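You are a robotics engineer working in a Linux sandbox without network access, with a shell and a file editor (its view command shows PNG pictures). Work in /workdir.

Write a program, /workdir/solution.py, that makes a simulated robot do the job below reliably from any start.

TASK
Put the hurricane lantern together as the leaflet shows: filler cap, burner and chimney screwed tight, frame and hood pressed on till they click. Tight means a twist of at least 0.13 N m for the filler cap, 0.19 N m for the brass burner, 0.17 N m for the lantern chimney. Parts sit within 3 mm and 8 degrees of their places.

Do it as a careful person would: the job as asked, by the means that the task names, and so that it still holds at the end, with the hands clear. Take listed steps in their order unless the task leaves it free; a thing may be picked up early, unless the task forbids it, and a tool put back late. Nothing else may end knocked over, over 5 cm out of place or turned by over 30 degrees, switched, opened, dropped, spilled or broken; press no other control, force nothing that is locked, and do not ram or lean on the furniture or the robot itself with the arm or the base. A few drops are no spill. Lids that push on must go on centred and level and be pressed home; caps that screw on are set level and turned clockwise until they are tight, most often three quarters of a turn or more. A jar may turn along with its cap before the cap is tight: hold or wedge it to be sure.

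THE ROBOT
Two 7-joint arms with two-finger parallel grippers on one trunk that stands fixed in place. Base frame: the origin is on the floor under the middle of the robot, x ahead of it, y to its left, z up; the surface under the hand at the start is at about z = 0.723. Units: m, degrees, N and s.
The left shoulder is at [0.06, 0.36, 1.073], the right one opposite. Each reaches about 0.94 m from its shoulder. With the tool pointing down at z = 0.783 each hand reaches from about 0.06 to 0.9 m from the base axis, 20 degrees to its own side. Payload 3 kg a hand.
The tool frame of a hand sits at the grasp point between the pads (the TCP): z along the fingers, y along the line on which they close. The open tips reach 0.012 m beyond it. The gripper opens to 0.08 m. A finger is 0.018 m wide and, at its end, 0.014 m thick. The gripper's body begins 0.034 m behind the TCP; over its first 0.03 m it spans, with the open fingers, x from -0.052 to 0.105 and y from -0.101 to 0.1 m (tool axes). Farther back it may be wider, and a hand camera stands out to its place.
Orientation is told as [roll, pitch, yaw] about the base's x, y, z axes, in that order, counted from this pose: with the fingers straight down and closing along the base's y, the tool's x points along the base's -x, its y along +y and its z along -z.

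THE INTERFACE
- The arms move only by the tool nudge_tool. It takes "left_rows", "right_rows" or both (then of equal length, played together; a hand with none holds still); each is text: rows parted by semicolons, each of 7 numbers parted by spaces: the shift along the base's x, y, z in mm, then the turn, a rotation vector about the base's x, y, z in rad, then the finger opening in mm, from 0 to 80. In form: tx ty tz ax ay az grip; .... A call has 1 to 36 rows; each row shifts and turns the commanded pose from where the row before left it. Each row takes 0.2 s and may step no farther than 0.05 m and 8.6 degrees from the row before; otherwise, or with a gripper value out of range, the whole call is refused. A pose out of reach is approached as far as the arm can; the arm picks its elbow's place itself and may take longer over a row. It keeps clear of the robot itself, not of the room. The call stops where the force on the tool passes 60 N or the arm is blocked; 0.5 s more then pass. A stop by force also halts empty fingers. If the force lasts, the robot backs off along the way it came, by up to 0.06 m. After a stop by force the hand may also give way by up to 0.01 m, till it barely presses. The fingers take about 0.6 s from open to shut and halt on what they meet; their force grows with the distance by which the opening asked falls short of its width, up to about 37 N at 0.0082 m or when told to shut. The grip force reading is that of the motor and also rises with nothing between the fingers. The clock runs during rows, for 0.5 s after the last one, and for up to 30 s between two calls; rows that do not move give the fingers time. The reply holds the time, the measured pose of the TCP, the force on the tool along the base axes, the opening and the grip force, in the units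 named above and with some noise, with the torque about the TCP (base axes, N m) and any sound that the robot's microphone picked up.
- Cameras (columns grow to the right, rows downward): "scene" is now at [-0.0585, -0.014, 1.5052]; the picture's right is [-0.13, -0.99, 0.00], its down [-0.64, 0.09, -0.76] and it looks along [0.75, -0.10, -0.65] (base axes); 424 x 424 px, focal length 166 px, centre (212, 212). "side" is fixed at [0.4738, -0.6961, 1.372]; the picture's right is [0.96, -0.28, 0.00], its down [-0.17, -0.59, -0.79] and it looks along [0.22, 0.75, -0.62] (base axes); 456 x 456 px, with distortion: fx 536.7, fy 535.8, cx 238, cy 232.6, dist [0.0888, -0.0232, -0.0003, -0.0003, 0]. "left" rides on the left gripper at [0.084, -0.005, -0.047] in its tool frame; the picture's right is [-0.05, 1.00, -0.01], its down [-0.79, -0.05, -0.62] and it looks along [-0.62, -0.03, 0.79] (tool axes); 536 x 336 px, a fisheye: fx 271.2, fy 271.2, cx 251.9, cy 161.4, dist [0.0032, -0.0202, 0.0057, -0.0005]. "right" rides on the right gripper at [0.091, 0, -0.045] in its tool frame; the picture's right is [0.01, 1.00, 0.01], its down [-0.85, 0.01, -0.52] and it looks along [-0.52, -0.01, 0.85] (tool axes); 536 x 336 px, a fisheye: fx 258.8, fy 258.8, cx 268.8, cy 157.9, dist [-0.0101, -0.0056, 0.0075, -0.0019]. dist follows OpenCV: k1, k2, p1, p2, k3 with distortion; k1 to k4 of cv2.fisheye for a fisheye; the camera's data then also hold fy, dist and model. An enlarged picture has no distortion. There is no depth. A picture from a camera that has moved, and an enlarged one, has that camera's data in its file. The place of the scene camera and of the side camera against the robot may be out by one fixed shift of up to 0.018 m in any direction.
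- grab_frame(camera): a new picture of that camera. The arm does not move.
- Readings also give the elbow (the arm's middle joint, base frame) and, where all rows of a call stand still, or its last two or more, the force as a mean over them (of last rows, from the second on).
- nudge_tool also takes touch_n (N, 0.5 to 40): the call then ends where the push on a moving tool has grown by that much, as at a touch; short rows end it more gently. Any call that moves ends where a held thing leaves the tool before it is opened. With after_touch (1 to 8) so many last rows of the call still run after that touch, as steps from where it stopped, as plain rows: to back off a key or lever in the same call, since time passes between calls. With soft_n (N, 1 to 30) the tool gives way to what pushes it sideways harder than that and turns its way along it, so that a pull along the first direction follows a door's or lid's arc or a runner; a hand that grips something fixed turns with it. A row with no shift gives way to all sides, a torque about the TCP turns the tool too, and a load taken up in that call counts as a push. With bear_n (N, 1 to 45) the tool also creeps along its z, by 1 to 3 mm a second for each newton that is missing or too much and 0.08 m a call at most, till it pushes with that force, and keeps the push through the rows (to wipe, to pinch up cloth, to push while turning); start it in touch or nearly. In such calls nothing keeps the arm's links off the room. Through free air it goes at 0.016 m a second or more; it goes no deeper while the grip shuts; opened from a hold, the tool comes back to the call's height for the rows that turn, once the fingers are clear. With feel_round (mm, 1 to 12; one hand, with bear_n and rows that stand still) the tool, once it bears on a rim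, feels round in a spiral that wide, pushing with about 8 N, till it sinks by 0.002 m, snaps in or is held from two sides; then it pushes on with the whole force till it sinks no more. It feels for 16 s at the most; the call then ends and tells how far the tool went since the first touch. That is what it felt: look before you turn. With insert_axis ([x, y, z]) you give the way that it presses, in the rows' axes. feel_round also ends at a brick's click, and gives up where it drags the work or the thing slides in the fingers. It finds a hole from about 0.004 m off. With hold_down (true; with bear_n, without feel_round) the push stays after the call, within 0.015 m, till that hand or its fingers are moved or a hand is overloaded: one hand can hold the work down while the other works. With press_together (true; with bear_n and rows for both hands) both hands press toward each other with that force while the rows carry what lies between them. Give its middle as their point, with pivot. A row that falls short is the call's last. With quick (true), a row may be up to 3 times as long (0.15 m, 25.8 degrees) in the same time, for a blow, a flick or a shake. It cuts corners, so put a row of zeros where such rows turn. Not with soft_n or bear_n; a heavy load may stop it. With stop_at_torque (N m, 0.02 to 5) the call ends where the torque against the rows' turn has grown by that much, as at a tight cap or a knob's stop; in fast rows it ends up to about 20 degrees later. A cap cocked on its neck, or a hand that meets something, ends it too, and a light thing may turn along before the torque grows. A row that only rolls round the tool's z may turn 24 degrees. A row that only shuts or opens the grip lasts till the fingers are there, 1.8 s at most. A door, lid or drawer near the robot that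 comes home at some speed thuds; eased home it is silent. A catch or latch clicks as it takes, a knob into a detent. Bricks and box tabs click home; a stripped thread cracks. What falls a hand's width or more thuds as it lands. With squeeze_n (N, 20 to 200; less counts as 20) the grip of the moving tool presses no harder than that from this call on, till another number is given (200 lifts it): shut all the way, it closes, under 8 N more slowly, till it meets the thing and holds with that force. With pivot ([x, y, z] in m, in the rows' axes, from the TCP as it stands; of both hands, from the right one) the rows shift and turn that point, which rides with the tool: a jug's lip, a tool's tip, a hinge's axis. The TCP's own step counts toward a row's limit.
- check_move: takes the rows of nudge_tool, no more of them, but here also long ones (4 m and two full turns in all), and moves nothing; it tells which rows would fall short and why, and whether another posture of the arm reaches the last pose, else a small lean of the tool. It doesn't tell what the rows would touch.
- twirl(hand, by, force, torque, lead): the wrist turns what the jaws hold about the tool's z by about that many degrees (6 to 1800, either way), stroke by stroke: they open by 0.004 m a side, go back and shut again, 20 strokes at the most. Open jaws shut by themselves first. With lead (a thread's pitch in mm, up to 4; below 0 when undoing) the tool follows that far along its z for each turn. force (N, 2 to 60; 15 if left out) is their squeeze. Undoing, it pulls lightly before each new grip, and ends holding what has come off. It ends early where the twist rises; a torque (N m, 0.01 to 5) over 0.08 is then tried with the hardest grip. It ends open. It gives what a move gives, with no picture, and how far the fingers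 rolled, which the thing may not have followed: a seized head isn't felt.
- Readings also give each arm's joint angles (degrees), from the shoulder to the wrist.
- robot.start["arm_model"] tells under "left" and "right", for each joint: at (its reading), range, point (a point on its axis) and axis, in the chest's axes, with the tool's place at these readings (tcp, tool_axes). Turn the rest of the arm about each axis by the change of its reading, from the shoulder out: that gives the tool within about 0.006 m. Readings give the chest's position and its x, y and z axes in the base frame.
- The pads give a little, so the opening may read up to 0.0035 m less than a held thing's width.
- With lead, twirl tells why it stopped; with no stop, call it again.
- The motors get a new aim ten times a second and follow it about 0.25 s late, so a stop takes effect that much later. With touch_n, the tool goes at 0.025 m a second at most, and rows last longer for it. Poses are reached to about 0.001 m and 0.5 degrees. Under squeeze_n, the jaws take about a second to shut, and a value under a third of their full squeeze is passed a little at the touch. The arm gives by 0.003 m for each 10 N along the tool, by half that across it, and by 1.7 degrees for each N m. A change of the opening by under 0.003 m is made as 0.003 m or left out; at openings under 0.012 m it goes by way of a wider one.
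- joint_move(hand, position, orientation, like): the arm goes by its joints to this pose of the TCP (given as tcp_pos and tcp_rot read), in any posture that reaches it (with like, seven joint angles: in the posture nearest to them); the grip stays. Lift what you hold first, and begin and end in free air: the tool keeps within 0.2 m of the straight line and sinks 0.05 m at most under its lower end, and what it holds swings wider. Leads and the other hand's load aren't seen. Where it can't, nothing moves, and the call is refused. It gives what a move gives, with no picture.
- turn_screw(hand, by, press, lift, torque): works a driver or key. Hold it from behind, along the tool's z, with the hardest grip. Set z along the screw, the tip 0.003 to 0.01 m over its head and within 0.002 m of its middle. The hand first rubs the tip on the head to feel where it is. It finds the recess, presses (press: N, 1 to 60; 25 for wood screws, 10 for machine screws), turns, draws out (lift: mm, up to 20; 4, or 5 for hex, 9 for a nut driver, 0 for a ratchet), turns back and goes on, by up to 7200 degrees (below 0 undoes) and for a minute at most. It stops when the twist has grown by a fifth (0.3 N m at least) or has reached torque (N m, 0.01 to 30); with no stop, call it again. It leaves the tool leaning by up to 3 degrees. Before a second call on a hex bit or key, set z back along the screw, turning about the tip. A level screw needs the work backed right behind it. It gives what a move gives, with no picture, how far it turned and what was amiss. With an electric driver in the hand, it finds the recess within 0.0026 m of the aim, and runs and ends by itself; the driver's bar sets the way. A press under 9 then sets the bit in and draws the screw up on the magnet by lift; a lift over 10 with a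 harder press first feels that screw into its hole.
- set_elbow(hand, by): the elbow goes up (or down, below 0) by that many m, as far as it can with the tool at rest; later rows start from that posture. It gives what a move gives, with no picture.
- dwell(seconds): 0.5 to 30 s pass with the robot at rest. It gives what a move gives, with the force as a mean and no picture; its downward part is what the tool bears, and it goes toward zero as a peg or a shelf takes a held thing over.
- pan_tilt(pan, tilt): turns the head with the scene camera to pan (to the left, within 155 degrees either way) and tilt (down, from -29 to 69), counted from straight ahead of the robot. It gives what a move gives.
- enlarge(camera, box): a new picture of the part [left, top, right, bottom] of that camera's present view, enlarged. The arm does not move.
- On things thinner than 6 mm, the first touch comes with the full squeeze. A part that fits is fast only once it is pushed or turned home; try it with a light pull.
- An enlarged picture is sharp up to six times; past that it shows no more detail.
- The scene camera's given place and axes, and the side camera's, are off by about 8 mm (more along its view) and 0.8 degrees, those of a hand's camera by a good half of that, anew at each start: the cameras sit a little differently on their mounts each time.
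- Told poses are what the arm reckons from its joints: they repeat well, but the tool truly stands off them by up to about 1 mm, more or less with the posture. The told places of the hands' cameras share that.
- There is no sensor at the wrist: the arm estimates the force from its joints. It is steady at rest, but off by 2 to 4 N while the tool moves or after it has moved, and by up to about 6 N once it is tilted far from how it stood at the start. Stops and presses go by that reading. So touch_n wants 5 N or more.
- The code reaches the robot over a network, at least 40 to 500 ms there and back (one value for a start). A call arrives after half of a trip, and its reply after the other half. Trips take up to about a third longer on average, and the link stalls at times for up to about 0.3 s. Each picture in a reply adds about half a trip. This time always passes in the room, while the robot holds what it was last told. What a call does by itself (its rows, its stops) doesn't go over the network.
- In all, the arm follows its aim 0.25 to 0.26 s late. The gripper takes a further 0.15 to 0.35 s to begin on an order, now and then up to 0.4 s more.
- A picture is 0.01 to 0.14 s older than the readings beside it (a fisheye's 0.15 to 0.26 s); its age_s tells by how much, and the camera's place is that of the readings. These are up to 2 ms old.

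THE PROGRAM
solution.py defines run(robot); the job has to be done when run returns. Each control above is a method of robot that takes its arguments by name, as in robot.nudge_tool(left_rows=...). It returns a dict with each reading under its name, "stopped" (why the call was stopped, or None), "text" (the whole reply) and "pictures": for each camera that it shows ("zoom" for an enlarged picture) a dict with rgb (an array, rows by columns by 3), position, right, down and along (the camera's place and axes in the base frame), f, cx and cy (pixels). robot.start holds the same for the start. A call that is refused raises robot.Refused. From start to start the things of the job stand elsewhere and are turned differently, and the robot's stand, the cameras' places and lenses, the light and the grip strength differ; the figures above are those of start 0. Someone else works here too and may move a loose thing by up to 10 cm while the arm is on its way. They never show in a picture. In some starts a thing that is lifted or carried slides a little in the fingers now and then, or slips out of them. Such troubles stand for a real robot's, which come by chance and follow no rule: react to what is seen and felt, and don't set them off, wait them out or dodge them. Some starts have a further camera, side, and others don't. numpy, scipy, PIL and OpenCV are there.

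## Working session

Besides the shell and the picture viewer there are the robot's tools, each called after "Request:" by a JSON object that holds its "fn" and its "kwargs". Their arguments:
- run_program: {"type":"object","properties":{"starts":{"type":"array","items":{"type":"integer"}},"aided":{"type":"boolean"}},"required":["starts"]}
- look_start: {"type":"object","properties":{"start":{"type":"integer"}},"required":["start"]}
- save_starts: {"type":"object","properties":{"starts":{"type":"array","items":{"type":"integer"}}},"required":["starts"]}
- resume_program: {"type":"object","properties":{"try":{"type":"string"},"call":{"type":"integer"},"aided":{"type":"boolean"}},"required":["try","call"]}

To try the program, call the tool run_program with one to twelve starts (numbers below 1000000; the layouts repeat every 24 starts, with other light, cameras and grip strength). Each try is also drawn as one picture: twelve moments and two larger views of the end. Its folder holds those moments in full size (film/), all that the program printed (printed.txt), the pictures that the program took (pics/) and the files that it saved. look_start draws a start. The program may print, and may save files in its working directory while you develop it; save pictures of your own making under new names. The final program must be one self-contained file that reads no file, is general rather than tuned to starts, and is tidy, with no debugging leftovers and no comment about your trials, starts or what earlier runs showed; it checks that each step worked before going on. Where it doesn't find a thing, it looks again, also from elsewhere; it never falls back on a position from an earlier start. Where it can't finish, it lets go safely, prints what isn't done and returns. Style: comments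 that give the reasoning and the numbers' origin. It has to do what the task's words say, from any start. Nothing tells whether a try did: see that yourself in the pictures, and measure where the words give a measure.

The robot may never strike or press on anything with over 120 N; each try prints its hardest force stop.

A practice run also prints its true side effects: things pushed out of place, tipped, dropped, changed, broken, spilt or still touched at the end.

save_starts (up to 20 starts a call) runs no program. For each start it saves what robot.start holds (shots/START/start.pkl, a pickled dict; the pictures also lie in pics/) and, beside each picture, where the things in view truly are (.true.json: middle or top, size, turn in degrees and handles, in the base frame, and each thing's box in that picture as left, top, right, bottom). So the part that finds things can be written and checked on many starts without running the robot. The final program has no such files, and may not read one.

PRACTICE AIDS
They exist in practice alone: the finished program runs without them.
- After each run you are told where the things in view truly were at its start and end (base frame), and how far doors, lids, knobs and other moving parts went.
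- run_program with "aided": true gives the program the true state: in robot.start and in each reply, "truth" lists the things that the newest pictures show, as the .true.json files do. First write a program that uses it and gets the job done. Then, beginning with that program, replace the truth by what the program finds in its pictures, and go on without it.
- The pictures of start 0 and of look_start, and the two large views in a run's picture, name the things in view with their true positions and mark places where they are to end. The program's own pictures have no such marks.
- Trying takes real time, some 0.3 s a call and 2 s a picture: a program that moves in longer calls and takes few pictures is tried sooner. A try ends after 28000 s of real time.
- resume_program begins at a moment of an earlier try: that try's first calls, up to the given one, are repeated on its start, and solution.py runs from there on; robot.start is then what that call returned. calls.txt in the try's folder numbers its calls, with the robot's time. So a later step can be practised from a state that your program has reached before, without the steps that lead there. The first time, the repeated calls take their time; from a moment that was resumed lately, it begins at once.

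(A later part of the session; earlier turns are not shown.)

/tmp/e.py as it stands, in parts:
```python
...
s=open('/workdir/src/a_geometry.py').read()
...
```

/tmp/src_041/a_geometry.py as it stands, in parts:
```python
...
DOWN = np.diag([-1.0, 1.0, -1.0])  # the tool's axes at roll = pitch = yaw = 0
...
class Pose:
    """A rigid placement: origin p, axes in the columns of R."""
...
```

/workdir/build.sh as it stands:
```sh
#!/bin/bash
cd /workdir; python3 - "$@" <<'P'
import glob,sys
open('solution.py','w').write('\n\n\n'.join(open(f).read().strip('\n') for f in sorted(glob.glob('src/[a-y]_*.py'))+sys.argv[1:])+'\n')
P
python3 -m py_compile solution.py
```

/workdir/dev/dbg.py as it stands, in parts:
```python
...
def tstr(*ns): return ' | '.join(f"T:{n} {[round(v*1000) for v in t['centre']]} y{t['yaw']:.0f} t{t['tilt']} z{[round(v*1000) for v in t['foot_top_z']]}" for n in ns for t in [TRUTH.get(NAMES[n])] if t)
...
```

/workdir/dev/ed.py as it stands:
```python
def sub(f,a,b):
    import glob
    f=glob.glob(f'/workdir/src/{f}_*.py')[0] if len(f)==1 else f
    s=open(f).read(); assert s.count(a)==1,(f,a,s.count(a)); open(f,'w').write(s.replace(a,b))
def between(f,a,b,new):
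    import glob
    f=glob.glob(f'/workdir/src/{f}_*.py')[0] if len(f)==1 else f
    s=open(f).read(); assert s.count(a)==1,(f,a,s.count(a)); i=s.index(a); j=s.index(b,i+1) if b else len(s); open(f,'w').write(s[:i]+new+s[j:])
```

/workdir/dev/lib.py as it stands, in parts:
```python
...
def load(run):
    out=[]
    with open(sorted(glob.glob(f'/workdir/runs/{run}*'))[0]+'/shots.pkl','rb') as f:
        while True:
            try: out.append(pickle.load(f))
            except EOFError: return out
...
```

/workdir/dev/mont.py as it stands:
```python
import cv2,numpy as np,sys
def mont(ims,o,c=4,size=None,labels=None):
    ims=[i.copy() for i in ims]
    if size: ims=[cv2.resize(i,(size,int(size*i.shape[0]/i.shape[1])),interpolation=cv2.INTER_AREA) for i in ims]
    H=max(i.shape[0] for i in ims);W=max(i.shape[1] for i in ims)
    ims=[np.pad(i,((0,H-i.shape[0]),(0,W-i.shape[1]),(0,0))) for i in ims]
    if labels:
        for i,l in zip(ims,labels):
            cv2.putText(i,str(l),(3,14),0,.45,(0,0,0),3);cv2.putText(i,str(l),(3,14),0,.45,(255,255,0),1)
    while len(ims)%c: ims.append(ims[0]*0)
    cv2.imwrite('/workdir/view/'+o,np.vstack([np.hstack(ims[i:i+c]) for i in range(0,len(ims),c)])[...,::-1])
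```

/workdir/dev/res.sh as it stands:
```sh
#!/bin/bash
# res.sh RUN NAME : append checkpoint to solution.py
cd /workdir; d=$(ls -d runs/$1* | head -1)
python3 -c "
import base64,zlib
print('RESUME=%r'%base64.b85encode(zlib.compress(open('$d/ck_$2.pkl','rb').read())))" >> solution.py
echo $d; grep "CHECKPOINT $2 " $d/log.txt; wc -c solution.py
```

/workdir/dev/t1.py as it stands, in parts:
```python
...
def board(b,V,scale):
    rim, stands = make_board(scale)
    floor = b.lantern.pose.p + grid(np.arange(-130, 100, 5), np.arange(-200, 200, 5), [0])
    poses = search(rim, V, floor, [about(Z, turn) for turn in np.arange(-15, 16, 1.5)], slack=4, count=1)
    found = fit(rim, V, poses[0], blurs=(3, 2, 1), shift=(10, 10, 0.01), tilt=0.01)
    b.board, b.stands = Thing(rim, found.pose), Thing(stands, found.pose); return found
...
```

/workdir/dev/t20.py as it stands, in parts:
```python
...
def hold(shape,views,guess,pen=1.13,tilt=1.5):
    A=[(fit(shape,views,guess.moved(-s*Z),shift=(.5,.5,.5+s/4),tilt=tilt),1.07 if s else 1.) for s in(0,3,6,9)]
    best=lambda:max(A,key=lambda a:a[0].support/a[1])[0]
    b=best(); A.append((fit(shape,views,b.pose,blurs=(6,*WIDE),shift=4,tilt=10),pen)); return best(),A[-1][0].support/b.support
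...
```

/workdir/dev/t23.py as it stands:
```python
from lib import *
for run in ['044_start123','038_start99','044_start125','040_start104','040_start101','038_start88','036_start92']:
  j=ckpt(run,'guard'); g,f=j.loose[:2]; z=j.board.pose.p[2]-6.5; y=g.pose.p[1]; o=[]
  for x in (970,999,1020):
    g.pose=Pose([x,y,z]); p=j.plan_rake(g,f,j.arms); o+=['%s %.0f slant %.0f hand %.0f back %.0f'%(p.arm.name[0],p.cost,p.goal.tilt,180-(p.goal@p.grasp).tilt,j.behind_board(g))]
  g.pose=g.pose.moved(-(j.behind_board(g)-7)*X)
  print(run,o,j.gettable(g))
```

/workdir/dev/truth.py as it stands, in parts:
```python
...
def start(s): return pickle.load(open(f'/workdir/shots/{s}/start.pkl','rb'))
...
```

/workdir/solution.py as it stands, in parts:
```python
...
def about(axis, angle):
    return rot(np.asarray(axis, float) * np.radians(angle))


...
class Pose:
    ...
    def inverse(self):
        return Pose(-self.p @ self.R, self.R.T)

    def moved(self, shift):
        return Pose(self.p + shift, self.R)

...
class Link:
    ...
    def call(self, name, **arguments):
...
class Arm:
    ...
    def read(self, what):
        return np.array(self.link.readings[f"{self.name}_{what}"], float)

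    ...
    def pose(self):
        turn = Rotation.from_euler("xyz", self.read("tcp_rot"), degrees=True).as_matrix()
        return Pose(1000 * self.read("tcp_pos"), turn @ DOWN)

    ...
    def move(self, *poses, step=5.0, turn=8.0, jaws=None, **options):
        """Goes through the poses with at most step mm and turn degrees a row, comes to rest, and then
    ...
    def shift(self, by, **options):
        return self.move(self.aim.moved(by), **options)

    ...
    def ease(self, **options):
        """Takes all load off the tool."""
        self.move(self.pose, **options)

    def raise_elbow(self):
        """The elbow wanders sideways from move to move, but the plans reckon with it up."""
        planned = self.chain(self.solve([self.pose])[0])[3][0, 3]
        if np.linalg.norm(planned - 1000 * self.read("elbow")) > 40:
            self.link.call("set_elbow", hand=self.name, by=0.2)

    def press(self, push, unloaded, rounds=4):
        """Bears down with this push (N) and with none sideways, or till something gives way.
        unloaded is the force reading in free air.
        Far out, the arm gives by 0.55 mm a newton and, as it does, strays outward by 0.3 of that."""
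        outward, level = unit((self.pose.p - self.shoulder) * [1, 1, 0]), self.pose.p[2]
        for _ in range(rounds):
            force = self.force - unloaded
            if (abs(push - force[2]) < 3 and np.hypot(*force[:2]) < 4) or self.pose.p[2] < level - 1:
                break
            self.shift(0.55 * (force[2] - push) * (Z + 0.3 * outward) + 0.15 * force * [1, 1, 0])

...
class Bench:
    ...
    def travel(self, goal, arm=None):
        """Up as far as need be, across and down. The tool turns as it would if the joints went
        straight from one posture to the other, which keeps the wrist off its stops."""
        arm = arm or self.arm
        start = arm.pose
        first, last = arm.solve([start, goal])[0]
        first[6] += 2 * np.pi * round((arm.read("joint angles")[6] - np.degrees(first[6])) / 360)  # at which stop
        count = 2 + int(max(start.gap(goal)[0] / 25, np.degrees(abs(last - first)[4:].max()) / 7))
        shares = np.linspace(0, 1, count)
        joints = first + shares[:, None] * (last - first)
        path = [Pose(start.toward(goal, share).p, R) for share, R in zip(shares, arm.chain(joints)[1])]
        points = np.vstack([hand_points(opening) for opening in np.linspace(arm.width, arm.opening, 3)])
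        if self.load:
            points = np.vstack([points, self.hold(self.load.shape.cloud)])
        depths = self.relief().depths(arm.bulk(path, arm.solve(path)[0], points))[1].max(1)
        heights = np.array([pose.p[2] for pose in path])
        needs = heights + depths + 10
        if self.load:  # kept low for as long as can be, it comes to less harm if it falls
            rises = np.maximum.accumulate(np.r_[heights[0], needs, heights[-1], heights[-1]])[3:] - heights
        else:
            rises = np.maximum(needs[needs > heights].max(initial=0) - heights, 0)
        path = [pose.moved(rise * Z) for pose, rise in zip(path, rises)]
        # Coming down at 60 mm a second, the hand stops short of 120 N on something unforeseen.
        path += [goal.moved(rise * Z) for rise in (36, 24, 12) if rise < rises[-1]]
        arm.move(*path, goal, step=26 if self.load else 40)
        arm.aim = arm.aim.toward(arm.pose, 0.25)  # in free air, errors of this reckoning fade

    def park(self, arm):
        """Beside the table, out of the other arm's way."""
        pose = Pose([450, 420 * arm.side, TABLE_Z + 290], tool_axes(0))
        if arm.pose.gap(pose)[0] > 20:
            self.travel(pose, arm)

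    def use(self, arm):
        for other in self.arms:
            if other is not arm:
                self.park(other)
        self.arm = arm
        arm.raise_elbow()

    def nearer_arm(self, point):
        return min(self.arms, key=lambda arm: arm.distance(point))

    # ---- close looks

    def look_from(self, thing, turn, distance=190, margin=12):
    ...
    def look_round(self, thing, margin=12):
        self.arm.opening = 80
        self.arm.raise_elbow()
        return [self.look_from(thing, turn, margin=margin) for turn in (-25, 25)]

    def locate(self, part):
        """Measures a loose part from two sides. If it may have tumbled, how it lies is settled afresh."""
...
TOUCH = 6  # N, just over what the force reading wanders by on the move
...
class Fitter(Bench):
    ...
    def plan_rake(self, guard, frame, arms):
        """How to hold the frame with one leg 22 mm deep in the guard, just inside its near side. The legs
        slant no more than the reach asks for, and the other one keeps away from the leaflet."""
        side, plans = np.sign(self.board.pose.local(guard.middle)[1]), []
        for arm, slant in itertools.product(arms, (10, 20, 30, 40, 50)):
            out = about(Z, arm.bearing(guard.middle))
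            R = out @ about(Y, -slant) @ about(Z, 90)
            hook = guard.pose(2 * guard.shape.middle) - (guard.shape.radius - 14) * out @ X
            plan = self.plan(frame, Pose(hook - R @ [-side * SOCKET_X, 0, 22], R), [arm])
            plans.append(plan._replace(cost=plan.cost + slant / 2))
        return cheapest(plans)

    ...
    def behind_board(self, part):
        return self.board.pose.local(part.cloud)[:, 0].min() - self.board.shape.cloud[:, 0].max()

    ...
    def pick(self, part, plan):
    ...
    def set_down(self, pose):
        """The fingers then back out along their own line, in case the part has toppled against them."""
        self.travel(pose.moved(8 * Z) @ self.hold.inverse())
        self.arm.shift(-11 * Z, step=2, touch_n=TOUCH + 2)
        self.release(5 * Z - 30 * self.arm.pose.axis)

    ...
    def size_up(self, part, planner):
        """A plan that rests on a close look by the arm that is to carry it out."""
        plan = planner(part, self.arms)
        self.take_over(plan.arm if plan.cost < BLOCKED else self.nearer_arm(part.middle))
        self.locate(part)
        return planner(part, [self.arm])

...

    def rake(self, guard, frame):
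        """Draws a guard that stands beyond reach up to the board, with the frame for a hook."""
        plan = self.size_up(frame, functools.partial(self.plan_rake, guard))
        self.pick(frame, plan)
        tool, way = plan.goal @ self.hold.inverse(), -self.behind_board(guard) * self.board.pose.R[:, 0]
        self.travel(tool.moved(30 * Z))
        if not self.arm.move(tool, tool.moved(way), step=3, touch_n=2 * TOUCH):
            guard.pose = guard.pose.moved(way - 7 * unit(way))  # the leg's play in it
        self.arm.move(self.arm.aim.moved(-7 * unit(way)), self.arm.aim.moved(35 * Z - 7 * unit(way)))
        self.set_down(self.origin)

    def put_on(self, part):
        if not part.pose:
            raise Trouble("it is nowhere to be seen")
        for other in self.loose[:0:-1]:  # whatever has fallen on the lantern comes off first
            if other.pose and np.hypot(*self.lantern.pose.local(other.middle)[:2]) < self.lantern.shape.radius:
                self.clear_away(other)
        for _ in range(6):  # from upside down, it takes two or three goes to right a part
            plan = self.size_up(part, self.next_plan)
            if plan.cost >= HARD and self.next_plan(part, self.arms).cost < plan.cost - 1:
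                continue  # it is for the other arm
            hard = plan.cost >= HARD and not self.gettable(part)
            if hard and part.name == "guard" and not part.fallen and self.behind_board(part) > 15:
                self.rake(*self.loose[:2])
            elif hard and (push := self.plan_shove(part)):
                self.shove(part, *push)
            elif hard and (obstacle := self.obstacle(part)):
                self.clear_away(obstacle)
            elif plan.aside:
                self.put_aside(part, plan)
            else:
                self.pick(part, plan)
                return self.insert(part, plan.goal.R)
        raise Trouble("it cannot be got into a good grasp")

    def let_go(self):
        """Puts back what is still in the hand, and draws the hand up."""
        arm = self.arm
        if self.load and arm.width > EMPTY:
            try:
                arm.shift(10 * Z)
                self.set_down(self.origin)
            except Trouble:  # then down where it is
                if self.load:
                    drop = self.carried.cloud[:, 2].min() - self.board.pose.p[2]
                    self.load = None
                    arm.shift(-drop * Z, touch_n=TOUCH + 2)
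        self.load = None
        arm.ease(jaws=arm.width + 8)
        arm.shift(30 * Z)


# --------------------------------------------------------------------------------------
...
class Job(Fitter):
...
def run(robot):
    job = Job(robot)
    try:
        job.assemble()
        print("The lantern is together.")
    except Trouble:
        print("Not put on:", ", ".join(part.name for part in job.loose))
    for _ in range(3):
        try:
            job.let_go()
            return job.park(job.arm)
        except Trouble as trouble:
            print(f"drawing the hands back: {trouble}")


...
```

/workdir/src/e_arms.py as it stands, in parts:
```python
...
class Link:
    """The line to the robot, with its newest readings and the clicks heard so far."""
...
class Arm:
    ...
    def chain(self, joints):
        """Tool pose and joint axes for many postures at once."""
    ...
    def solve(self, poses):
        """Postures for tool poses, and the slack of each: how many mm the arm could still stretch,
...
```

```bash
cd /workdir; grep -E "#[0-9]+ rake|fit locate guard" runs/045_start123/log.txt | cut -c1-150 | uniq | head -12; awk '/#612 /{f=1} f{print}' runs/045_start123/log.txt | sed 's/; the commanded.*//; s/F\[.*w[0-9.]*//' | cut -c1-210 | grep -v -E "^ fit " | head -22; grep -A1 "#608" runs/045_start123/log.txt | head -1 | cut -c200-600; cd dev; python3 - <<'E'
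import pickle
with open('/workdir/runs/045_start123/joints.pkl','rb') as f:
    while True:
        try: x=pickle.load(f)
        except EOFError: break
        if 603<=x[0]<=640 and x[2]=='right': print(x[0],x[1],x[5])
E
```

```text
 fit locate guard [ 917.7 -184.5  732.1] d [ 0.3 -0.5 -1.1] tilt 6.4  sup 0.64 err[ 0.3 -0.5  0.8] t7
 fit locate guard [ 917.7 -184.5  732.1] d [ 0.  0. -0.] tilt 6.4  sup 0.64 err[ 0.3 -0.5  0.8] t7
 fit locate guard [ 999.8 -187.   727.7] d [ 1.  -0.7 -0.9] tilt 0.3  sup 0.61 err[ 0.7  0.  -0.5] t0
 fit locate guard [ 999.8 -187.   727.7] d [ 0.5 -0.2 -0. ] tilt 0.3  sup 0.61 err[ 0.7  0.  -0.5] t0
 fit locate guard [ 999.7 -187.   727.6] d [-0.1  0.  -0.1] tilt 0.0  sup 0.60 err[ 0.7  0.  -0.4] t0
  #573 rake t1120/17.0 {'touch_n': 12} r [ 903.6 -245.9 873.9] [ 0.3 -59.5 10.7] F[ 0.3 -1.5 -0.5] Mz0.12 w36.0 
  #574 rake t1123/4.3  r [ 910.8 -245.5 908.7] [ 0.3 -59.4 10.7] F[ 2.3 -0.3 1.8] Mz-0.04 w36.0 
 fit locate guard [ 955.6 -190.5  728.1] d [10.5 -1.7  0.5] tilt 0.1  sup 0.62 err[ 0.6 -0.5  0. ] t0
 fit locate guard [ 955.6 -190.5  728.1] d [ 0. -0.  0.] tilt 0.1  sup 0.62 err[ 0.6 -0.5  0. ] t0
 fit locate guard [ 955.6 -190.5  728.1] d [-0.   0.  -0.1] tilt 0.0  sup 0.62 err[ 0.6 -0.5  0.1] t0
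  #598 rake t1193/11.0 {'touch_n': 12} r [ 902.9 -249.1 873.8] [ 0.7 -59.8 10.6] F[ 3.2 -1. 1.6] Mz0.06 w36.0 
  #599 rake t1196/3.6  r [ 909.2 -249.6 908.7] [ 0.6 -59.8 10.6] F[3.1 0.2 1.4] Mz0.04 w36.0 
  #612 travel t1245/2.0  l [ 695.5 498.1 1041.3] [ 0.3 8. -0.3]  
  #617 travel t1249/1.8  l [ 676. 288.8 1041.2] [0.1 8. 0. ]  
  #622 travel t1253/1.7  l [ 645.5 79. 1041.4] [0.1 8. 0. ]  
  #627 travel t1259/2.4  l [ 450.8 420.3 1011.8] [ 0. 0.1 -0.1]  
  #628 raise_elbow t1260/0.9 {'by': 0.2} r [ 449.7 -422.5 1010.3] [ 0.3 -0.4 0.2]  1']
  #629 travel t1264/1.8  r [ 695.6 -340.2 1039.2] [0.1 7.8 0.1]  
  #634 raise_elbow t1266/0.6 {'by': 0.2} r [ 695.7 -340. 1039.4] [0.1 7.8 0.1]  1']
  #635 travel t1270/1.7  r [ 675.8 -130.4 1039.3] [0.1 7.8 0.1]  
>> inspect globe (1580s)
  #640 raise_elbow t1276/2.7 {'by': 0.2} r [ 675.8 -130.5 1039.5] [0.1 7.9 0.1]  1']
  #641 travel t1278/1.2  r [692. -22.3 998.6] [-0.1 3.3 4.4]  7: joint 1 at its end (1 is at the shoulder); short by 0.02 m and 1.0 degrees)']
!! TROUBLE inspect it is out of reach T:globe [727, 66, 830] y27 t0 z[794, 865]
>> let_go (1584s)
  #642 ease t1280/0.7  r [691.6 -22.3 998.9] [0. 3.3 4.4]  
  #643 let_go t1281/0.6  r [ 691.4 -23.3 1005.5] [0. 3.3 4.4]  2: joint 1 at its end (1 is at the shoulder); short by 0.004 m and 0.0 degrees)']
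!! TROUBLE let_go it is out of reach 
>> let_go (1585s)
  #644 ease t1282/0.7  r [ 691.5 -23.3 1005.6] [0. 3.3 4.4]  
  #645 let_go t1283/0.6  r [ 692.4 -24.5 1012.8] [0.5 3.3 3.9]  2: joint 1 at its end (1 is at the shoulder); short by 0.003 m and 0.0 degrees)']
!! TROUBLE let_go it is out of reach 
>> let_go (1586s)
  #646 ease t1285/0.7  r [ 692.4 -24.6 1012.6] [0.5 3.3 3.9]  
ocked (forearm on something outside); the commanded pose is now the measured one']
603 release [14.9, 33.6, -2.3, 126.2, -12.0, -4.7, -168.9]
604 travel [41.3, 74.1, -48.3, 59.9, 43.5, 36.3, 15.9]
606 travel [21.7, 65.0, -23.6, 59.3, 53.3, 39.2, -56.6]
608 travel [39.9, 88.9, -59.4, 54.9, 1.0, 17.4, -101.2]
609 ease [39.7, 88.6, -59.0, 55.0, 0.9, 17.3, -101.7]
610 let_go [41.1, 84.7, -58.0, 58.9, 0.1, 16.8, -103.8]
611 travel [109.5, 42.8, -120.8, 149.0, 41.3, 63.2, -41.3]
628 raise_elbow [142.9, 25.0, -152.1, 151.3, 15.0, 51.8, -21.0]
629 travel [143.0, -29.3, -132.3, 91.7, -20.6, 76.7, 14.5]
634 raise_elbow [146.5, -27.5, -137.1, 91.9, -17.8, 76.0, 12.8]
635 travel [155.1, -40.6, -119.1, 85.4, -30.9, 81.3, 38.2]
640 raise_elbow [162.9, -33.7, -132.1, 86.1, -21.2, 78.2, 32.9]
```

```bash
cd /workdir/dev; cat > t25.py <<'E'
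from lib import *
import types
for d in sorted(sum((glob.glob(f'/workdir/runs/{p}_*') for p in sys.argv[1:]),[])):
    n=int(d.split('start')[1]); link=Link(types.SimpleNamespace(start=pickle.load(open(f'/workdir/shots/{n%24}/start.pkl','rb')))); X_=[]
    with open(d+'/joints.pkl','rb') as f:
        while True:
            try: X_.append(pickle.load(f))
            except EOFError: break
    m=np.zeros(3); far=0; tot=0
    for h in('left','right'):
        a=Arm(link,h); xs=[x for x in X_ if x[2]==h and x[1]=='travel']
        if not xs: continue
        P=[Pose(1000*np.array(x[3]),Rotation.from_euler('xyz',x[4],degrees=True).as_matrix()@DOWN) for x in xs]; J=a.solve(P)[0]; Q=np.radians([x[5] for x in xs])
        m=np.maximum(m,np.degrees(abs(J-Q))[:,[0,2,4]].max(0)); e=a.chain(J)[3][:,3]-a.chain(Q)[3][:,3]; far+=(np.linalg.norm(e,axis=1)>40).sum(); tot+=len(xs)
    print(d[15:17],n,m.round().astype(int),f'{far}/{tot}',sum(x[1]=='raise_elbow' for x in X_),end=' | ')
E
python3 t25.py 038 040 044
```

```text
38 73 [22 33 49] 15/127 4 | 38 86 [ 33  54 105] 7/153 3 | 38 88 [54 52 33] 14/192 7 | 38 93 [32 32 24] 3/120 2 | 38 94 [135 136  62] 12/130 3 | 38 95 [62 59 41] 13/117 5 | 38 96 [19 25 33] 11/114 3 | 38 97 [28 44 47] 17/123 8 | 38 98 [32 32 31] 23/120 11 | 38 99 [33 38 26] 21/151 18 | 40 100 [57 55 36] 9/110 4 | 40 101 [40 40 30] 17/135 3 | 40 102 [28 29 29] 3/103 1 | 40 103 [46 45 32] 9/113 4 | 40 104 [29 29 37] 10/141 6 | 40 105 [54 55 31] 12/110 3 | 40 106 [ 29  35 101] 14/117 4 | 40 107 [23 30 22] 4/67 2 | 40 108 [64 60 43] 6/100 3 | 40 109 [61 59 51] 14/129 10 | 44 117 [30 30 29] 2/106 2 | 44 118 [36 45 82] 24/154 12 | 44 120 [33 33 28] 15/111 6 | 44 121 [18 28 31] 9/117 2 | 44 122 [29 29 30] 22/116 9 | 44 123 [43 43 40] 22/131 16 | 44 124 [24 31 31] 8/119 6 |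 44 125 [58 56 37] 14/103 4 | 44 126 [23 28 28] 5/103 2 | 44 88 [24 26 49] 6/112 1 | 
```

```bash
cd /workdir/dev; cat > e_.py <<'E'
from ed import *
between('e','''    def raise_elbow(self):''','''    def press(self''','''    def raise_elbow(self):
        """The elbow wanders sideways, by the third joint, but the plans reckon with it up."""
        if abs(self.read("joint angles")[2]) > 25:
            self.link.call("set_elbow", hand=self.name, by=0.2)

    def unwind(self):
        """In free air: back to the usual posture, if the shoulder has flipped round as the arm folded."""
        if abs(self.read("joint angles")[2]) > 80:
            self.link.call("joint_move", hand=self.name, position=self.read("tcp_pos").tolist(),
                           orientation=self.read("tcp_rot").tolist(),
                           like=np.degrees(self.solve([self.pose])[0][0]).tolist())
            self.aim = self.pose

''')
between('f','''        path = [pose.moved(rise * Z) for pose, rise in zip(path, rises)]''','''        arm.aim = arm.aim.toward''','''        arm.raise_elbow()
        arm.move(*(pose.moved(rise * Z) for pose, rise in zip(path, rises)), goal.moved(rises[-1] * Z),
                 step=26 if self.load else 40)
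        if rises[-1]:  # coming down at 60 mm a second, the hand stops short of 120 N on something unforeseen
            arm.raise_elbow()
            arm.move(*(goal.moved(rise * Z) for rise in (36, 24, 12, 0) if rise < rises[-1]), step=26)
''')
sub('f','''            self.travel(pose, arm)
''','''            self.travel(pose, arm)
        arm.unwind()
''')
sub('f','''        self.arm = arm
        arm.raise_elbow()
''','''        self.arm = arm
''')
sub('f','''        self.arm.raise_elbow()
        return [self.look_from''','''        return [self.look_from''')
sub('g','''        """Puts back what is still in the hand, and draws the hand up."""''','''        """Puts back what is still in the hand, and draws the hand away."""''')
sub('g','''        arm.ease(jaws=arm.width + 8)
        arm.shift(30 * Z)''','''        arm.ease(jaws=arm.width + 8)
        with contextlib.suppress(Trouble):  # a joint may be at its stop
            arm.shift(30 * Z)
        self.park(arm)''')
sub('h','''            job.let_go()
            return job.park(job.arm)
''','''            return job.let_go()
''')
between('g','''    def rake(self''','''    def put_on(self''','''    def rake(self, guard, frame):
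        """With the frame for a hook, draws a guard that stands beyond reach up to the board;
        or, if that was not enough, over the board's edge."""
        plan = self.size_up(frame, functools.partial(self.plan_rake, guard))
        self.pick(frame, plan)
        tool, way, gap = plan.goal @ self.hold.inverse(), -self.board.pose.R[:, 0], self.behind_board(guard)
        self.travel(tool.moved(30 * Z))
        pull = gap + 12 if gap > 8 else 70  # the leg has about 10 mm of play in it
        self.arm.move(tool, tool.moved(pull * way), step=3, touch_n=2 * TOUCH)
        guard.pose = guard.pose.moved((self.arm.pose.p - tool.p - 10 * way) * [1, 1, 0])
        self.arm.shift(35 * Z - 12 * way)
        self.set_down(self.origin)

''')
sub('g','self.behind_board(part) > 15','self.behind_board(part) > -3')
E
python3 e_.py; rm e_.py; cat > x3.py <<'E'
_add=Job.add; _once=[]
def _xadd(self,part):
    if not _once:
        _once.append(1); a=self.arms[1]
        for k in range(6): self.link.call('set_elbow',hand='right',by=(-.05,.2)[k%2]); a.move(a.aim); print(a.pose.p-a.aim.p,a.read('joint angles')[:3])
        self.link.call('joint_move',hand='right',position=a.read('tcp_pos').tolist(),orientation=a.read('tcp_rot').tolist(),like=[142.9,25,-152,151,15,52,-21]); a.aim=a.pose; print(a.read('joint angles'))
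        a.unwind(); print(a.read('joint angles')); a.move(a.aim); print(a.pose.p-a.aim.p)
    return _add(self,part)
Job.add=_xadd
E
cd ..; ./build.sh dev/dbg.py dev/x3.py; dev/res.sh 044_start123 guard; echo "STOP_AFTER='frame'" >> solution.py
```

```text
runs/044_start123
CHECKPOINT guard call 513
133277 solution.py
```

Request:
{"fn": "resume_program", "kwargs": {"try": "044_start123", "call": 513, "aided": true}}

```text
start 123: the program ran to its end; ended at 1319 s after 154 calls; force stops 0; side effects: none; picture: runs/046_start123/film.png
truly, at the start (base frame, m): lantern tank middle [0.778, 0.093, 0.758], turned -98.0 degrees; wick holder middle [0.678, 0.332, 0.761], turned -114.0 degrees; burner cone middle [0.642, 0.004, 0.759], turned 168.0 degrees; globe plate middle [0.794, 0.365, 0.751], turned 35.0 degrees; glass globe middle [0.752, -0.059, 0.771], turned 23.0 degrees; wire guard middle [0.92, -0.184, 0.756], turned 163.0 degrees; filler cap middle [0.558, 0.277, 0.736], turned -31.0 degrees; brass burner middle [0.56, 0.14, 0.744], turned 103.0 degrees; lantern frame middle [0.733, -0.186, 0.754], turned -75.0 degrees; lantern chimney middle [0.744, 0.191, 0.751], turned -111.0 degrees; lantern hood middle [0.645, 0.272, 0.749], turned -166.0 degrees; grey felt board middle [0.755, 0.101, 0.751], turned -88.0 degrees; yellow baby t-shirt middle [0.815, -0.37, 0.765], its own corners (two of the hem, then the upper outer ends) [[0.782, -0.392, 0.739], [0.763, -0.329, 0.734], [0.769, -0.313, 0.733], [0.884, -0.415, 0.733]], the middle of its top edge [0.801, -0.335, 0.766], 21% lying open
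truly, at the end (base frame, m): lantern tank middle [0.727, 0.067, 0.758], turned -87.0 degrees; wick holder middle [0.727, 0.066, 0.787], turned -96.0 degrees; burner cone middle [0.727, 0.067, 0.791], turned 126.0 degrees; globe plate middle [0.727, 0.068, 0.796], turned 8.0 degrees; glass globe middle [0.727, 0.067, 0.83], turned 26.0 degrees; wire guard middle [0.727, 0.068, 0.818], turned 167.0 degrees; filler cap middle [0.687, 0.064, 0.774], turned 51.0 degrees; lantern frame middle [0.727, 0.067, 0.824], turned 93.0 degrees; lantern chimney middle [0.744, 0.191, 0.751], turned -111.0 degrees; lantern hood middle [0.645, 0.272, 0.749], turned -166.0 degrees; grey felt board middle [0.755, 0.101, 0.751], turned -88.0 degrees; lantern leaflet middle [1.016, 0.166, 0.851], turned -86.0 degrees; yellow baby t-shirt middle [0.793, -0.374, 0.764], its own corners (two of the hem, then the upper outer ends) [[0.762, -0.398, 0.739], [0.74, -0.336, 0.734], [0.745, -0.319, 0.733], [0.864, -0.416, 0.733]], the middle of its top edge [0.778, -0.339, 0.763], 22% lying open; pink washing basket middle [0.787, -0.37, 0.757], turned -83.0 degrees
[0.12 1.02 0.58] [-66.6 -39.6  56.1]
[0.12 0.93 0.58] [-34.9 -25.   26.3]
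[0.22 1.02 0.58] [-66.4 -39.5  56. ]
[0.12 1.02 0.58] [-35.5 -25.1  26.8]
[0.22 1.12 0.58] [-66.7 -39.8  56.3]
[0.12 1.02 0.58] [-34.6 -24.9  26. ]
[ 136.8   26.8 -145.5  150.5   18.2   53.7  -22.4]
[ -8.2 -22.4  -0.2 151.1  -0.2  51.5  -8. ]
[ 0.  -0.3 -0.2]
guard: it has been moved
calls 667 490s
```

```bash
cd /workdir; grep -E "#[0-9]+ rake|<< plan|leant|heard|raise_elbow" runs/046_start123/log.txt | sed 's/; the commanded.*//' | cut -c1-190 | head -30; cd dev; python3 - <<'E'
from lib import *
S=load('046'); idx=[i for i,s in enumerate(S) if 'locate' in s['tag'] or 'look_round' in s['tag']]
print([(i,S[i]['call']) for i in idx])
sc=[s for s in S if s['tag'].startswith('scan')]
ims=[cv2.imdecode(s['png'],1)[...,::-1] for s in sc[-6:-4]]
cv2.imwrite('../view/a.png',np.hstack([cv2.resize(i,(400,400)) for i in ims]))
E
```

```text
<< plan right lean 50 cost 1.9 w3  from tilt 6 T:guard [920, -184, 756] y163 t7 z[727, 786]
  #566 raise_elbow t1060/2.0 {'by': 0.2} r [ 646.1 -30.5 1058.7] [ 0.1 8. -0.2] F[ 2.7 -2.9 4.1] Mz-0.12 w79.5 ['right hand out of reach, approached as far as the arm can: row 1']
  #571 raise_elbow t1097/18.4 {'by': 0.2} r [713.5 46.1 972. ] [ 0. 0.1 57.6] F[ 1.4 -0.8 1.5] Mz-0.08 w79.5 ['right hand out of reach, approached as far as the arm can: row 1']
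  #576 raise_elbow t1111/3.0 {'by': 0.2} r [ 910.1 -248.4 860.7] [ -0.3 -40.1 35.7] F[1.2 0.5 1.7] Mz-0.06 w79.5 ['right hand out of reach, approached as far as the arm can: row 1']
<< plan right lean 50 cost 17.1 w36  from tilt 75 T:frame [733, -186, 754] y-75 t75 z[711, 798]
  #591 rake t1154/45.3 {'touch_n': 12} r [ 891.9 -247. 873.9] [ 0.5 -60.4 10. ] F[ 4. -2.5 1.1] Mz0.14 w36.0 
  #592 rake t1154/5.6 {'touch_n': 12} r [ 892. -246.7 874.1] [ 0.4 -60.3 10. ] F[ 4.2 -2.4 1.3] Mz0.14 w36.0 
  #593 rake t1157/4.0  r [ 904.2 -246.4 909.3] [ 0.5 -60.3 10. ] F[ 0.6 -3.1 -0.3] Mz0.33 w36.0 
  #595 raise_elbow t1165/1.6 {'by': 0.2} r [ 673. -202.2 937.2] [ 0.7 24.3 -164.8] F[ 0. -1.7 2.8] Mz0.12 w36.0 ['right hand out of reach, approached as far as the arm can: row 1']
  #602 raise_elbow t1184/1.3 {'by': 0.2} r [ 882.9 -175.5 856.7] [ -0.2 -30.2 -14. ] F[ 0.1 -0.7 2.9] Mz0.03 w79.9 ['right hand out of reach, approached as far as the arm can: row 1']
<< plan right lean 40 cost 13.8 w3  from tilt 0 T:guard [938, -194, 752] y162 t0 z[728, 776]
<< plan right lean -72 cost 5.1 w36  from tilt 75 T:frame [734, -185, 754] y-75 t75 z[711, 798]
  #643 raise_elbow t1270/1.7 {'by': 0.2} r [722.4 66.8 980.9] [ 2.5 71.3 -173.4] F[ 2.2 -0.7 -0.5] Mz0.09 w36.0 ['right hand out of reach, approached as far as the arm can: row 1']
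  #662 press t1310/7.0  l [726.7 66. 893.5] [-0.2 -0.3 3.5] F[ 2.7 -0.7 11.8] Mz-0.11 w19.8 ['heard: snap']
[(0, 532), (1, 534), (2, 536), (3, 538), (21, 568), (22, 570), (23, 573), (24, 575), (25, 578), (26, 580), (29, 601), (30, 604), (35, 622), (36, 624), (37, 627), (38, 629), (39, 631), (40, 633), (45, 654), (46, 656), (47, 665), (48, 667)]
```

View /workdir/view/a.png

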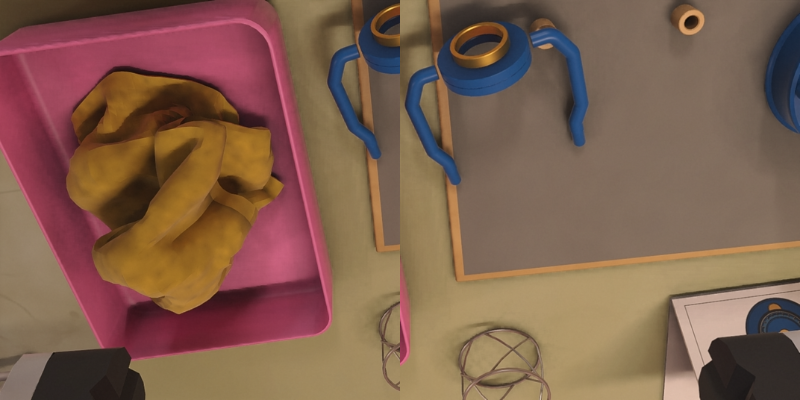

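```bash
cd /workdir/dev; cat > e_.py <<'E'
from ed import *
sub('g','''        slant no more than the reach asks for, and the other one keeps away from the leaflet."""''',
'''        slant no more than the reach asks for. The other one keeps away from the leaflet, and is raised
        over what stands beside the board."""''')
sub('g','R = out @ about(Y, -slant) @ about(Z, 90)','R = out @ about(Y, -slant) @ about(X, 28 * side) @ about(Z, 90)')
sub('e','''        """The elbow wanders sideways, by the third joint, but the plans reckon with it up."""
        if abs(self.read("joint angles")[2]) > 25:
            self.link.call("set_elbow", hand=self.name, by=0.2)
''','''        """The elbow wanders sideways, by the third joint, but the plans reckon with it up."""
        for _ in range(2):  # a call brings it back by about 30 degrees
            if abs(self.read("joint angles")[2]) > 25:
                self.link.call("set_elbow", hand=self.name, by=0.2)
''')
E
python3 e_.py; rm e_.py; python3 t23.py; cat > x3.py <<'E'
_rake=Job.rake
def _xrake(self,g,f):
    _rake(self,g,f); self.locate(g); print(tstr('guard'),self.behind_board(g)); _rake(self,g,f)
Job.rake=_xrake
E
cd ..; ./build.sh dev/dbg.py dev/x3.py; dev/res.sh 044_start123 guard; echo "STOP_AFTER='guard'" >> solution.py
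```

```text
044_start123 ['r 15 slant 30 hand 73 back 32', 'r 16 slant 30 hand 65 back 61', 'r 26 slant 34 hand 65 back 82'] True
038_start99 ['r 16 slant 30 hand 73 back 35', 'r 18 slant 30 hand 65 back 64', 'r 28 slant 34 hand 65 back 85'] True
044_start125 ['r 7 slant 30 hand 65 back 55', 'r 8 slant 30 hand 65 back 84', 'l inf slant 30 hand 30 back 105'] True
040_start104 ['r 7 slant 30 hand 56 back 62', 'r 8 slant 30 hand 65 back 90', 'r 20 slant 34 hand 65 back 111'] True
040_start101 ['r 7 slant 30 hand 65 back 56', 'r 9 slant 30 hand 65 back 85', 'l inf slant 30 hand 30 back 106'] True
038_start88 ['r 9 slant 30 hand 65 back 14', 'r 11 slant 30 hand 65 back 43', 'l inf slant 30 hand 30 back 64'] False
036_start92 ['r 7 slant 30 hand 56 back 25', 'r 8 slant 30 hand 65 back 54', 'r 14 slant 34 hand 65 back 75'] False
runs/044_start123
CHECKPOINT guard call 513
132989 solution.py
```

Request:
{"fn": "resume_program", "kwargs": {"try": "044_start123", "call": 513, "aided": true}}

```text
start 123: the program ran to its end; ended at 1415 s after 194 calls; force stops 0; side effects: none; picture: runs/047_start123/film.png
truly, at the start (base frame, m): lantern tank middle [0.778, 0.093, 0.758], turned -98.0 degrees; wick holder middle [0.678, 0.332, 0.761], turned -114.0 degrees; burner cone middle [0.642, 0.004, 0.759], turned 168.0 degrees; globe plate middle [0.794, 0.365, 0.751], turned 35.0 degrees; glass globe middle [0.752, -0.059, 0.771], turned 23.0 degrees; wire guard middle [0.92, -0.184, 0.756], turned 163.0 degrees; filler cap middle [0.558, 0.277, 0.736], turned -31.0 degrees; brass burner middle [0.56, 0.14, 0.744], turned 103.0 degrees; lantern frame middle [0.733, -0.186, 0.754], turned -75.0 degrees; lantern chimney middle [0.744, 0.191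, 0.751], turned -111.0 degrees; lantern hood middle [0.645, 0.272, 0.749], turned -166.0 degrees; grey felt board middle [0.755, 0.101, 0.751], turned -88.0 degrees; yellow baby t-shirt middle [0.815, -0.37, 0.765], its own corners (two of the hem, then the upper outer ends) [[0.782, -0.392, 0.739], [0.763, -0.329, 0.734], [0.769, -0.313, 0.733], [0.884, -0.415, 0.733]], the middle of its top edge [0.801, -0.335, 0.766], 21% lying open
truly, at the end (base frame, m): lantern tank middle [0.731, 0.063, 0.758], turned -86.0 degrees; wick holder middle [0.731, 0.063, 0.787], turned -95.0 degrees; burner cone middle [0.731, 0.062, 0.791], turned 125.0 degrees; globe plate middle [0.731, 0.061, 0.796], turned 6.0 degrees; glass globe middle [0.731, 0.061, 0.83], turned 27.0 degrees; wire guard middle [0.731, 0.061, 0.818], turned -152.0 degrees; filler cap middle [0.691, 0.06, 0.774], turned 52.0 degrees; brass burner middle [0.731, 0.063, 0.782], turned -119.0 degrees; lantern frame middle [0.74, -0.184, 0.754], turned -77.0 degrees; lantern chimney middle [0.744, 0.191, 0.751], turned -111.0 degrees; lantern hood middle [0.645, 0.272, 0.749], turned -166.0 degrees; grey felt board middle [0.755, 0.101, 0.751], turned -88.0 degrees; lantern leaflet middle [1.016, 0.166, 0.851], turned -86.0 degrees; yellow baby t-shirt middle [0.815, -0.37, 0.765], its own corners (two of the hem, then the upper outer ends) [[0.782, -0.392, 0.739], [0.763, -0.329, 0.734], [0.769, -0.313, 0.733], [0.884, -0.415, 0.733]], the middle of its top edge [0.801, -0.335, 0.766], 21% lying open
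guard: it has been moved
T:guard [946, -190, 752] y161 t0 z[728, 776] 8.697342179020524
guard: stopped in row 7 (right hand): the held thing left the tool; the commanded pose is now the measured one
calls 707 616s
```

```bash
cd /workdir && ls && cat build.sh && wc -l src/*.py && awk 'length>120' src/*.py | head; diff -r /tmp/src_041 src | head -500
```

```text
__pycache__
build.sh
dev
pics
runs
shots
solution.py
src
start0
view
#!/bin/bash
cd /workdir; python3 - "$@" <<'P'
import glob,sys
open('solution.py','w').write('\n\n\n'.join(open(f).read().strip('\n') for f in sorted(glob.glob('src/[a-y]_*.py'))+sys.argv[1:])+'\n')
P
python3 -m py_compile solution.py
   110 src/a_geometry.py
   178 src/b_shapes.py
   194 src/c_parts.py
   310 src/d_vision.py
   256 src/e_arms.py
   343 src/f_bench.py
   440 src/g_handling.py
   204 src/h_job.py
  2035 total
diff -r /tmp/src_041/c_parts.py src/c_parts.py
121,122c121,123
<         # How much short of lowered it stops on a rim; the frame's collar meets the globe's last of all.
<         self.snag = 2.6 if name == "frame" else min(self.entry - self.lowered, 8)
---
>         # Stopped by more than this short of lowered, it stands on a rim: half the rim's height, and the 0.6 mm
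>         # by which a touch tends to be felt early. The frame's collar meets the globe's rim last of all.
>         self.snag = (2.6 if name == "frame" else min(self.entry - self.lowered, 8)) / 2 + 0.6
diff -r /tmp/src_041/e_arms.py src/e_arms.py
214,217c214,225
<         """The elbow wanders sideways from move to move, but the plans reckon with it up."""
<         planned = self.chain(self.solve([self.pose])[0])[3][0, 3]
<         if np.linalg.norm(planned - 1000 * self.read("elbow")) > 40:
<             self.link.call("set_elbow", hand=self.name, by=0.2)
---
>         """The elbow wanders sideways, by the third joint, but the plans reckon with it up."""
>         for _ in range(2):  # a call brings it back by about 30 degrees
>             if abs(self.read("joint angles")[2]) > 25:
>                 self.link.call("set_elbow", hand=self.name, by=0.2)
> 
>     def unwind(self):
>         """In free air: back to the usual posture, if the shoulder has flipped round as the arm folded."""
>         if abs(self.read("joint angles")[2]) > 80:
>             self.link.call("joint_move", hand=self.name, position=self.read("tcp_pos").tolist(),
>                            orientation=self.read("tcp_rot").tolist(),
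>                            like=np.degrees(self.solve([self.pose])[0][0]).tolist())
>             self.aim = self.pose
228a237,242
> 
>     def feel_round(self, width):
>         """On a rim, feels round in a spiral this wide (mm), till the tool sinks or gives up."""
>         rows = {f"{self.name}_rows": ";".join([f"0 0 0 0 0 0 {self.opening}"] * 3)}
>         self.link.call("nudge_tool", **rows, bear_n=8, feel_round=width, insert_axis=[0, 0, -1])
>         self.aim = self.pose
diff -r /tmp/src_041/f_bench.py src/f_bench.py
104,107c104,109
<         path = [pose.moved(rise * Z) for pose, rise in zip(path, rises)]
<         # Coming down at 60 mm a second, the hand stops short of 120 N on something unforeseen.
<         path += [goal.moved(rise * Z) for rise in (36, 24, 12) if rise < rises[-1]]
<         arm.move(*path, goal, step=26 if self.load else 40)
---
>         arm.raise_elbow()
>         arm.move(*(pose.moved(rise * Z) for pose, rise in zip(path, rises)), goal.moved(rises[-1] * Z),
>                  step=26 if self.load else 40)
>         if rises[-1]:  # coming down at 60 mm a second, the hand stops short of 120 N on something unforeseen
>             arm.raise_elbow()
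>             arm.move(*(goal.moved(rise * Z) for rise in (36, 24, 12, 0) if rise < rises[-1]), step=26)
114a117
>         arm.unwind()
121d123
<         arm.raise_elbow()
148d149
<         self.arm.raise_elbow()
diff -r /tmp/src_041/g_handling.py src/g_handling.py
163a164,176
>     def plan_rake(self, guard, frame, arms):
>         """How to hold the frame with one leg 22 mm deep in the guard, just inside its near side. The legs
>         slant no more than the reach asks for. The other one keeps away from the leaflet, and is raised
>         over what stands beside the board."""
>         side, plans = np.sign(self.board.pose.local(guard.middle)[1]), []
>         for arm, slant in itertools.product(arms, (10, 20, 30, 40, 50)):
>             out = about(Z, arm.bearing(guard.middle))
>             R = out @ about(Y, -slant) @ about(X, 28 * side) @ about(Z, 90)
>             hook = guard.pose(2 * guard.shape.middle) - (guard.shape.radius - 14) * out @ X
>             plan = self.plan(frame, Pose(hook - R @ [-side * SOCKET_X, 0, 22], R), [arm])
>             plans.append(plan._replace(cost=plan.cost + slant / 2))
>         return cheapest(plans)
> 
171a185,187
>     def behind_board(self, part):
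>         return self.board.pose.local(part.cloud)[:, 0].min() - self.board.shape.cloud[:, 0].max()
> 
245,247c261,262
<         # Each account of it has to fit the picture so much better as it is farther fetched.
<         accounts = [(fit(shape, views, guess.moved(-slide * Z), shift=(0.5, 0.5, 0.5 + slide / 4), tilt=1.5),
<                      1.07 if slide else 1.0) for slide in (0, 3, 6, 9)]
---
>         accounts = {fit(shape, views, guess.moved(-slide * Z), shift=(0.5, 0.5, 0.5 + slide / 4), tilt=1.5):
>                     1.07 if slide else 1.0 for slide in (0, 3, 6, 9)}
250c265,266
<             return max(accounts, key=lambda account: account[0].support / account[1])[0].pose
---
>             """Each account of it has to fit the picture so much better as it is farther fetched."""
>             return max(accounts, key=lambda one: one.support / (accounts[one] + one.pose.gap(guess)[1] / 50)).pose
252c268
<         accounts.append((fit(shape, views, best(), blurs=(6, *WIDE), shift=4, tilt=10), 1.13))
---
>         accounts[fit(shape, views, best(), blurs=(6, *WIDE), shift=4, tilt=10)] = 1.13
279a296,302
>     def sight_lantern(self, touched=True):
>         """Measures the lantern from where the hand is, past the part that it holds over it."""
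>         view = self.arm.look(self.seat(self.load, self.load.seat.p[2]).p, 80).past(self.carried)
>         if len(Match(view, self.lantern.shape, self.lantern.pose, 1.0, 0).points) > 40:  # a level hand sees past it
>             with contextlib.suppress(Trouble if touched else ()):  # a thread that has caught lifts the lantern
>                 self.follow_lantern([view], shift=0.7)
> 
284,287c307
<         view = arm.look(self.seat(part, part.seat.p[2]).p, 80).past(self.carried)
<         if len(Match(view, self.lantern.shape, self.lantern.pose, 1.0, 0).points) > 40:  # a level hand sees past it
<             with contextlib.suppress(Trouble if again else ()):  # a thread that has caught lifts the lantern
<                 self.follow_lantern([view], shift=0.7)
---
>         self.sight_lantern(touched=again)
291c311,314
<         return self.carried.pose.p[2] - self.seat(part, lowered).p[2]
---
>         level = self.seat(part, lowered).p[2]
>         if part.name == "globe" and self.carried.pose.p[2] - level > part.snag:  # it has next to no play
>             arm.feel_round(4)
>         return self.carried.pose.p[2] - level
299c322
<             if stops[-1] < part.snag / 2 + 0.6:  # a touch tends to be felt that much early
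---
>             if stops[-1] <= part.snag:
308a332,334
>         if part.name == "globe":  # the plate and the cone come along to the middle, where the frame's collar will be
>             self.sight_lantern()
>             self.arm.shift((self.lantern.pose.p - self.carried.pose(self.grip.height * Z)) * [1, 1, 0], step=1)
360a387,399
>     def rake(self, guard, frame):
>         """With the frame for a hook, draws a guard that stands beyond reach up to the board;
>         or, if that was not enough, over the board's edge."""
>         plan = self.size_up(frame, functools.partial(self.plan_rake, guard))
>         self.pick(frame, plan)
>         tool, way, gap = plan.goal @ self.hold.inverse(), -self.board.pose.R[:, 0], self.behind_board(guard)
>         self.travel(tool.moved(30 * Z))
>         pull = gap + 12 if gap > 8 else 70  # the leg has about 10 mm of play in it
>         self.arm.move(tool, tool.moved(pull * way), step=3, touch_n=2 * TOUCH)
>         guard.pose = guard.pose.moved((self.arm.pose.p - tool.p - 10 * way) * [1, 1, 0])
>         self.arm.shift(35 * Z - 12 * way)
>         self.set_down(self.origin)
> 
372c411,413
<             if hard and (push := self.plan_shove(part)):
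---
>             if hard and part.name == "guard" and not part.fallen and self.behind_board(part) > -3:
>                 self.rake(*self.loose[:2])
>             elif hard and (push := self.plan_shove(part)):
384c425
<         """Puts back what is still in the hand, and draws the hand up."""
---
>         """Puts back what is still in the hand, and draws the hand away."""
397c438,440
<         arm.shift(30 * Z)
---
>         with contextlib.suppress(Trouble):  # a joint may be at its stop
>             arm.shift(30 * Z)
>         self.park(arm)
diff -r /tmp/src_041/h_job.py src/h_job.py
202,203c202
<             job.let_go()
<             return job.park(job.arm)
---
>             return job.let_go()
```

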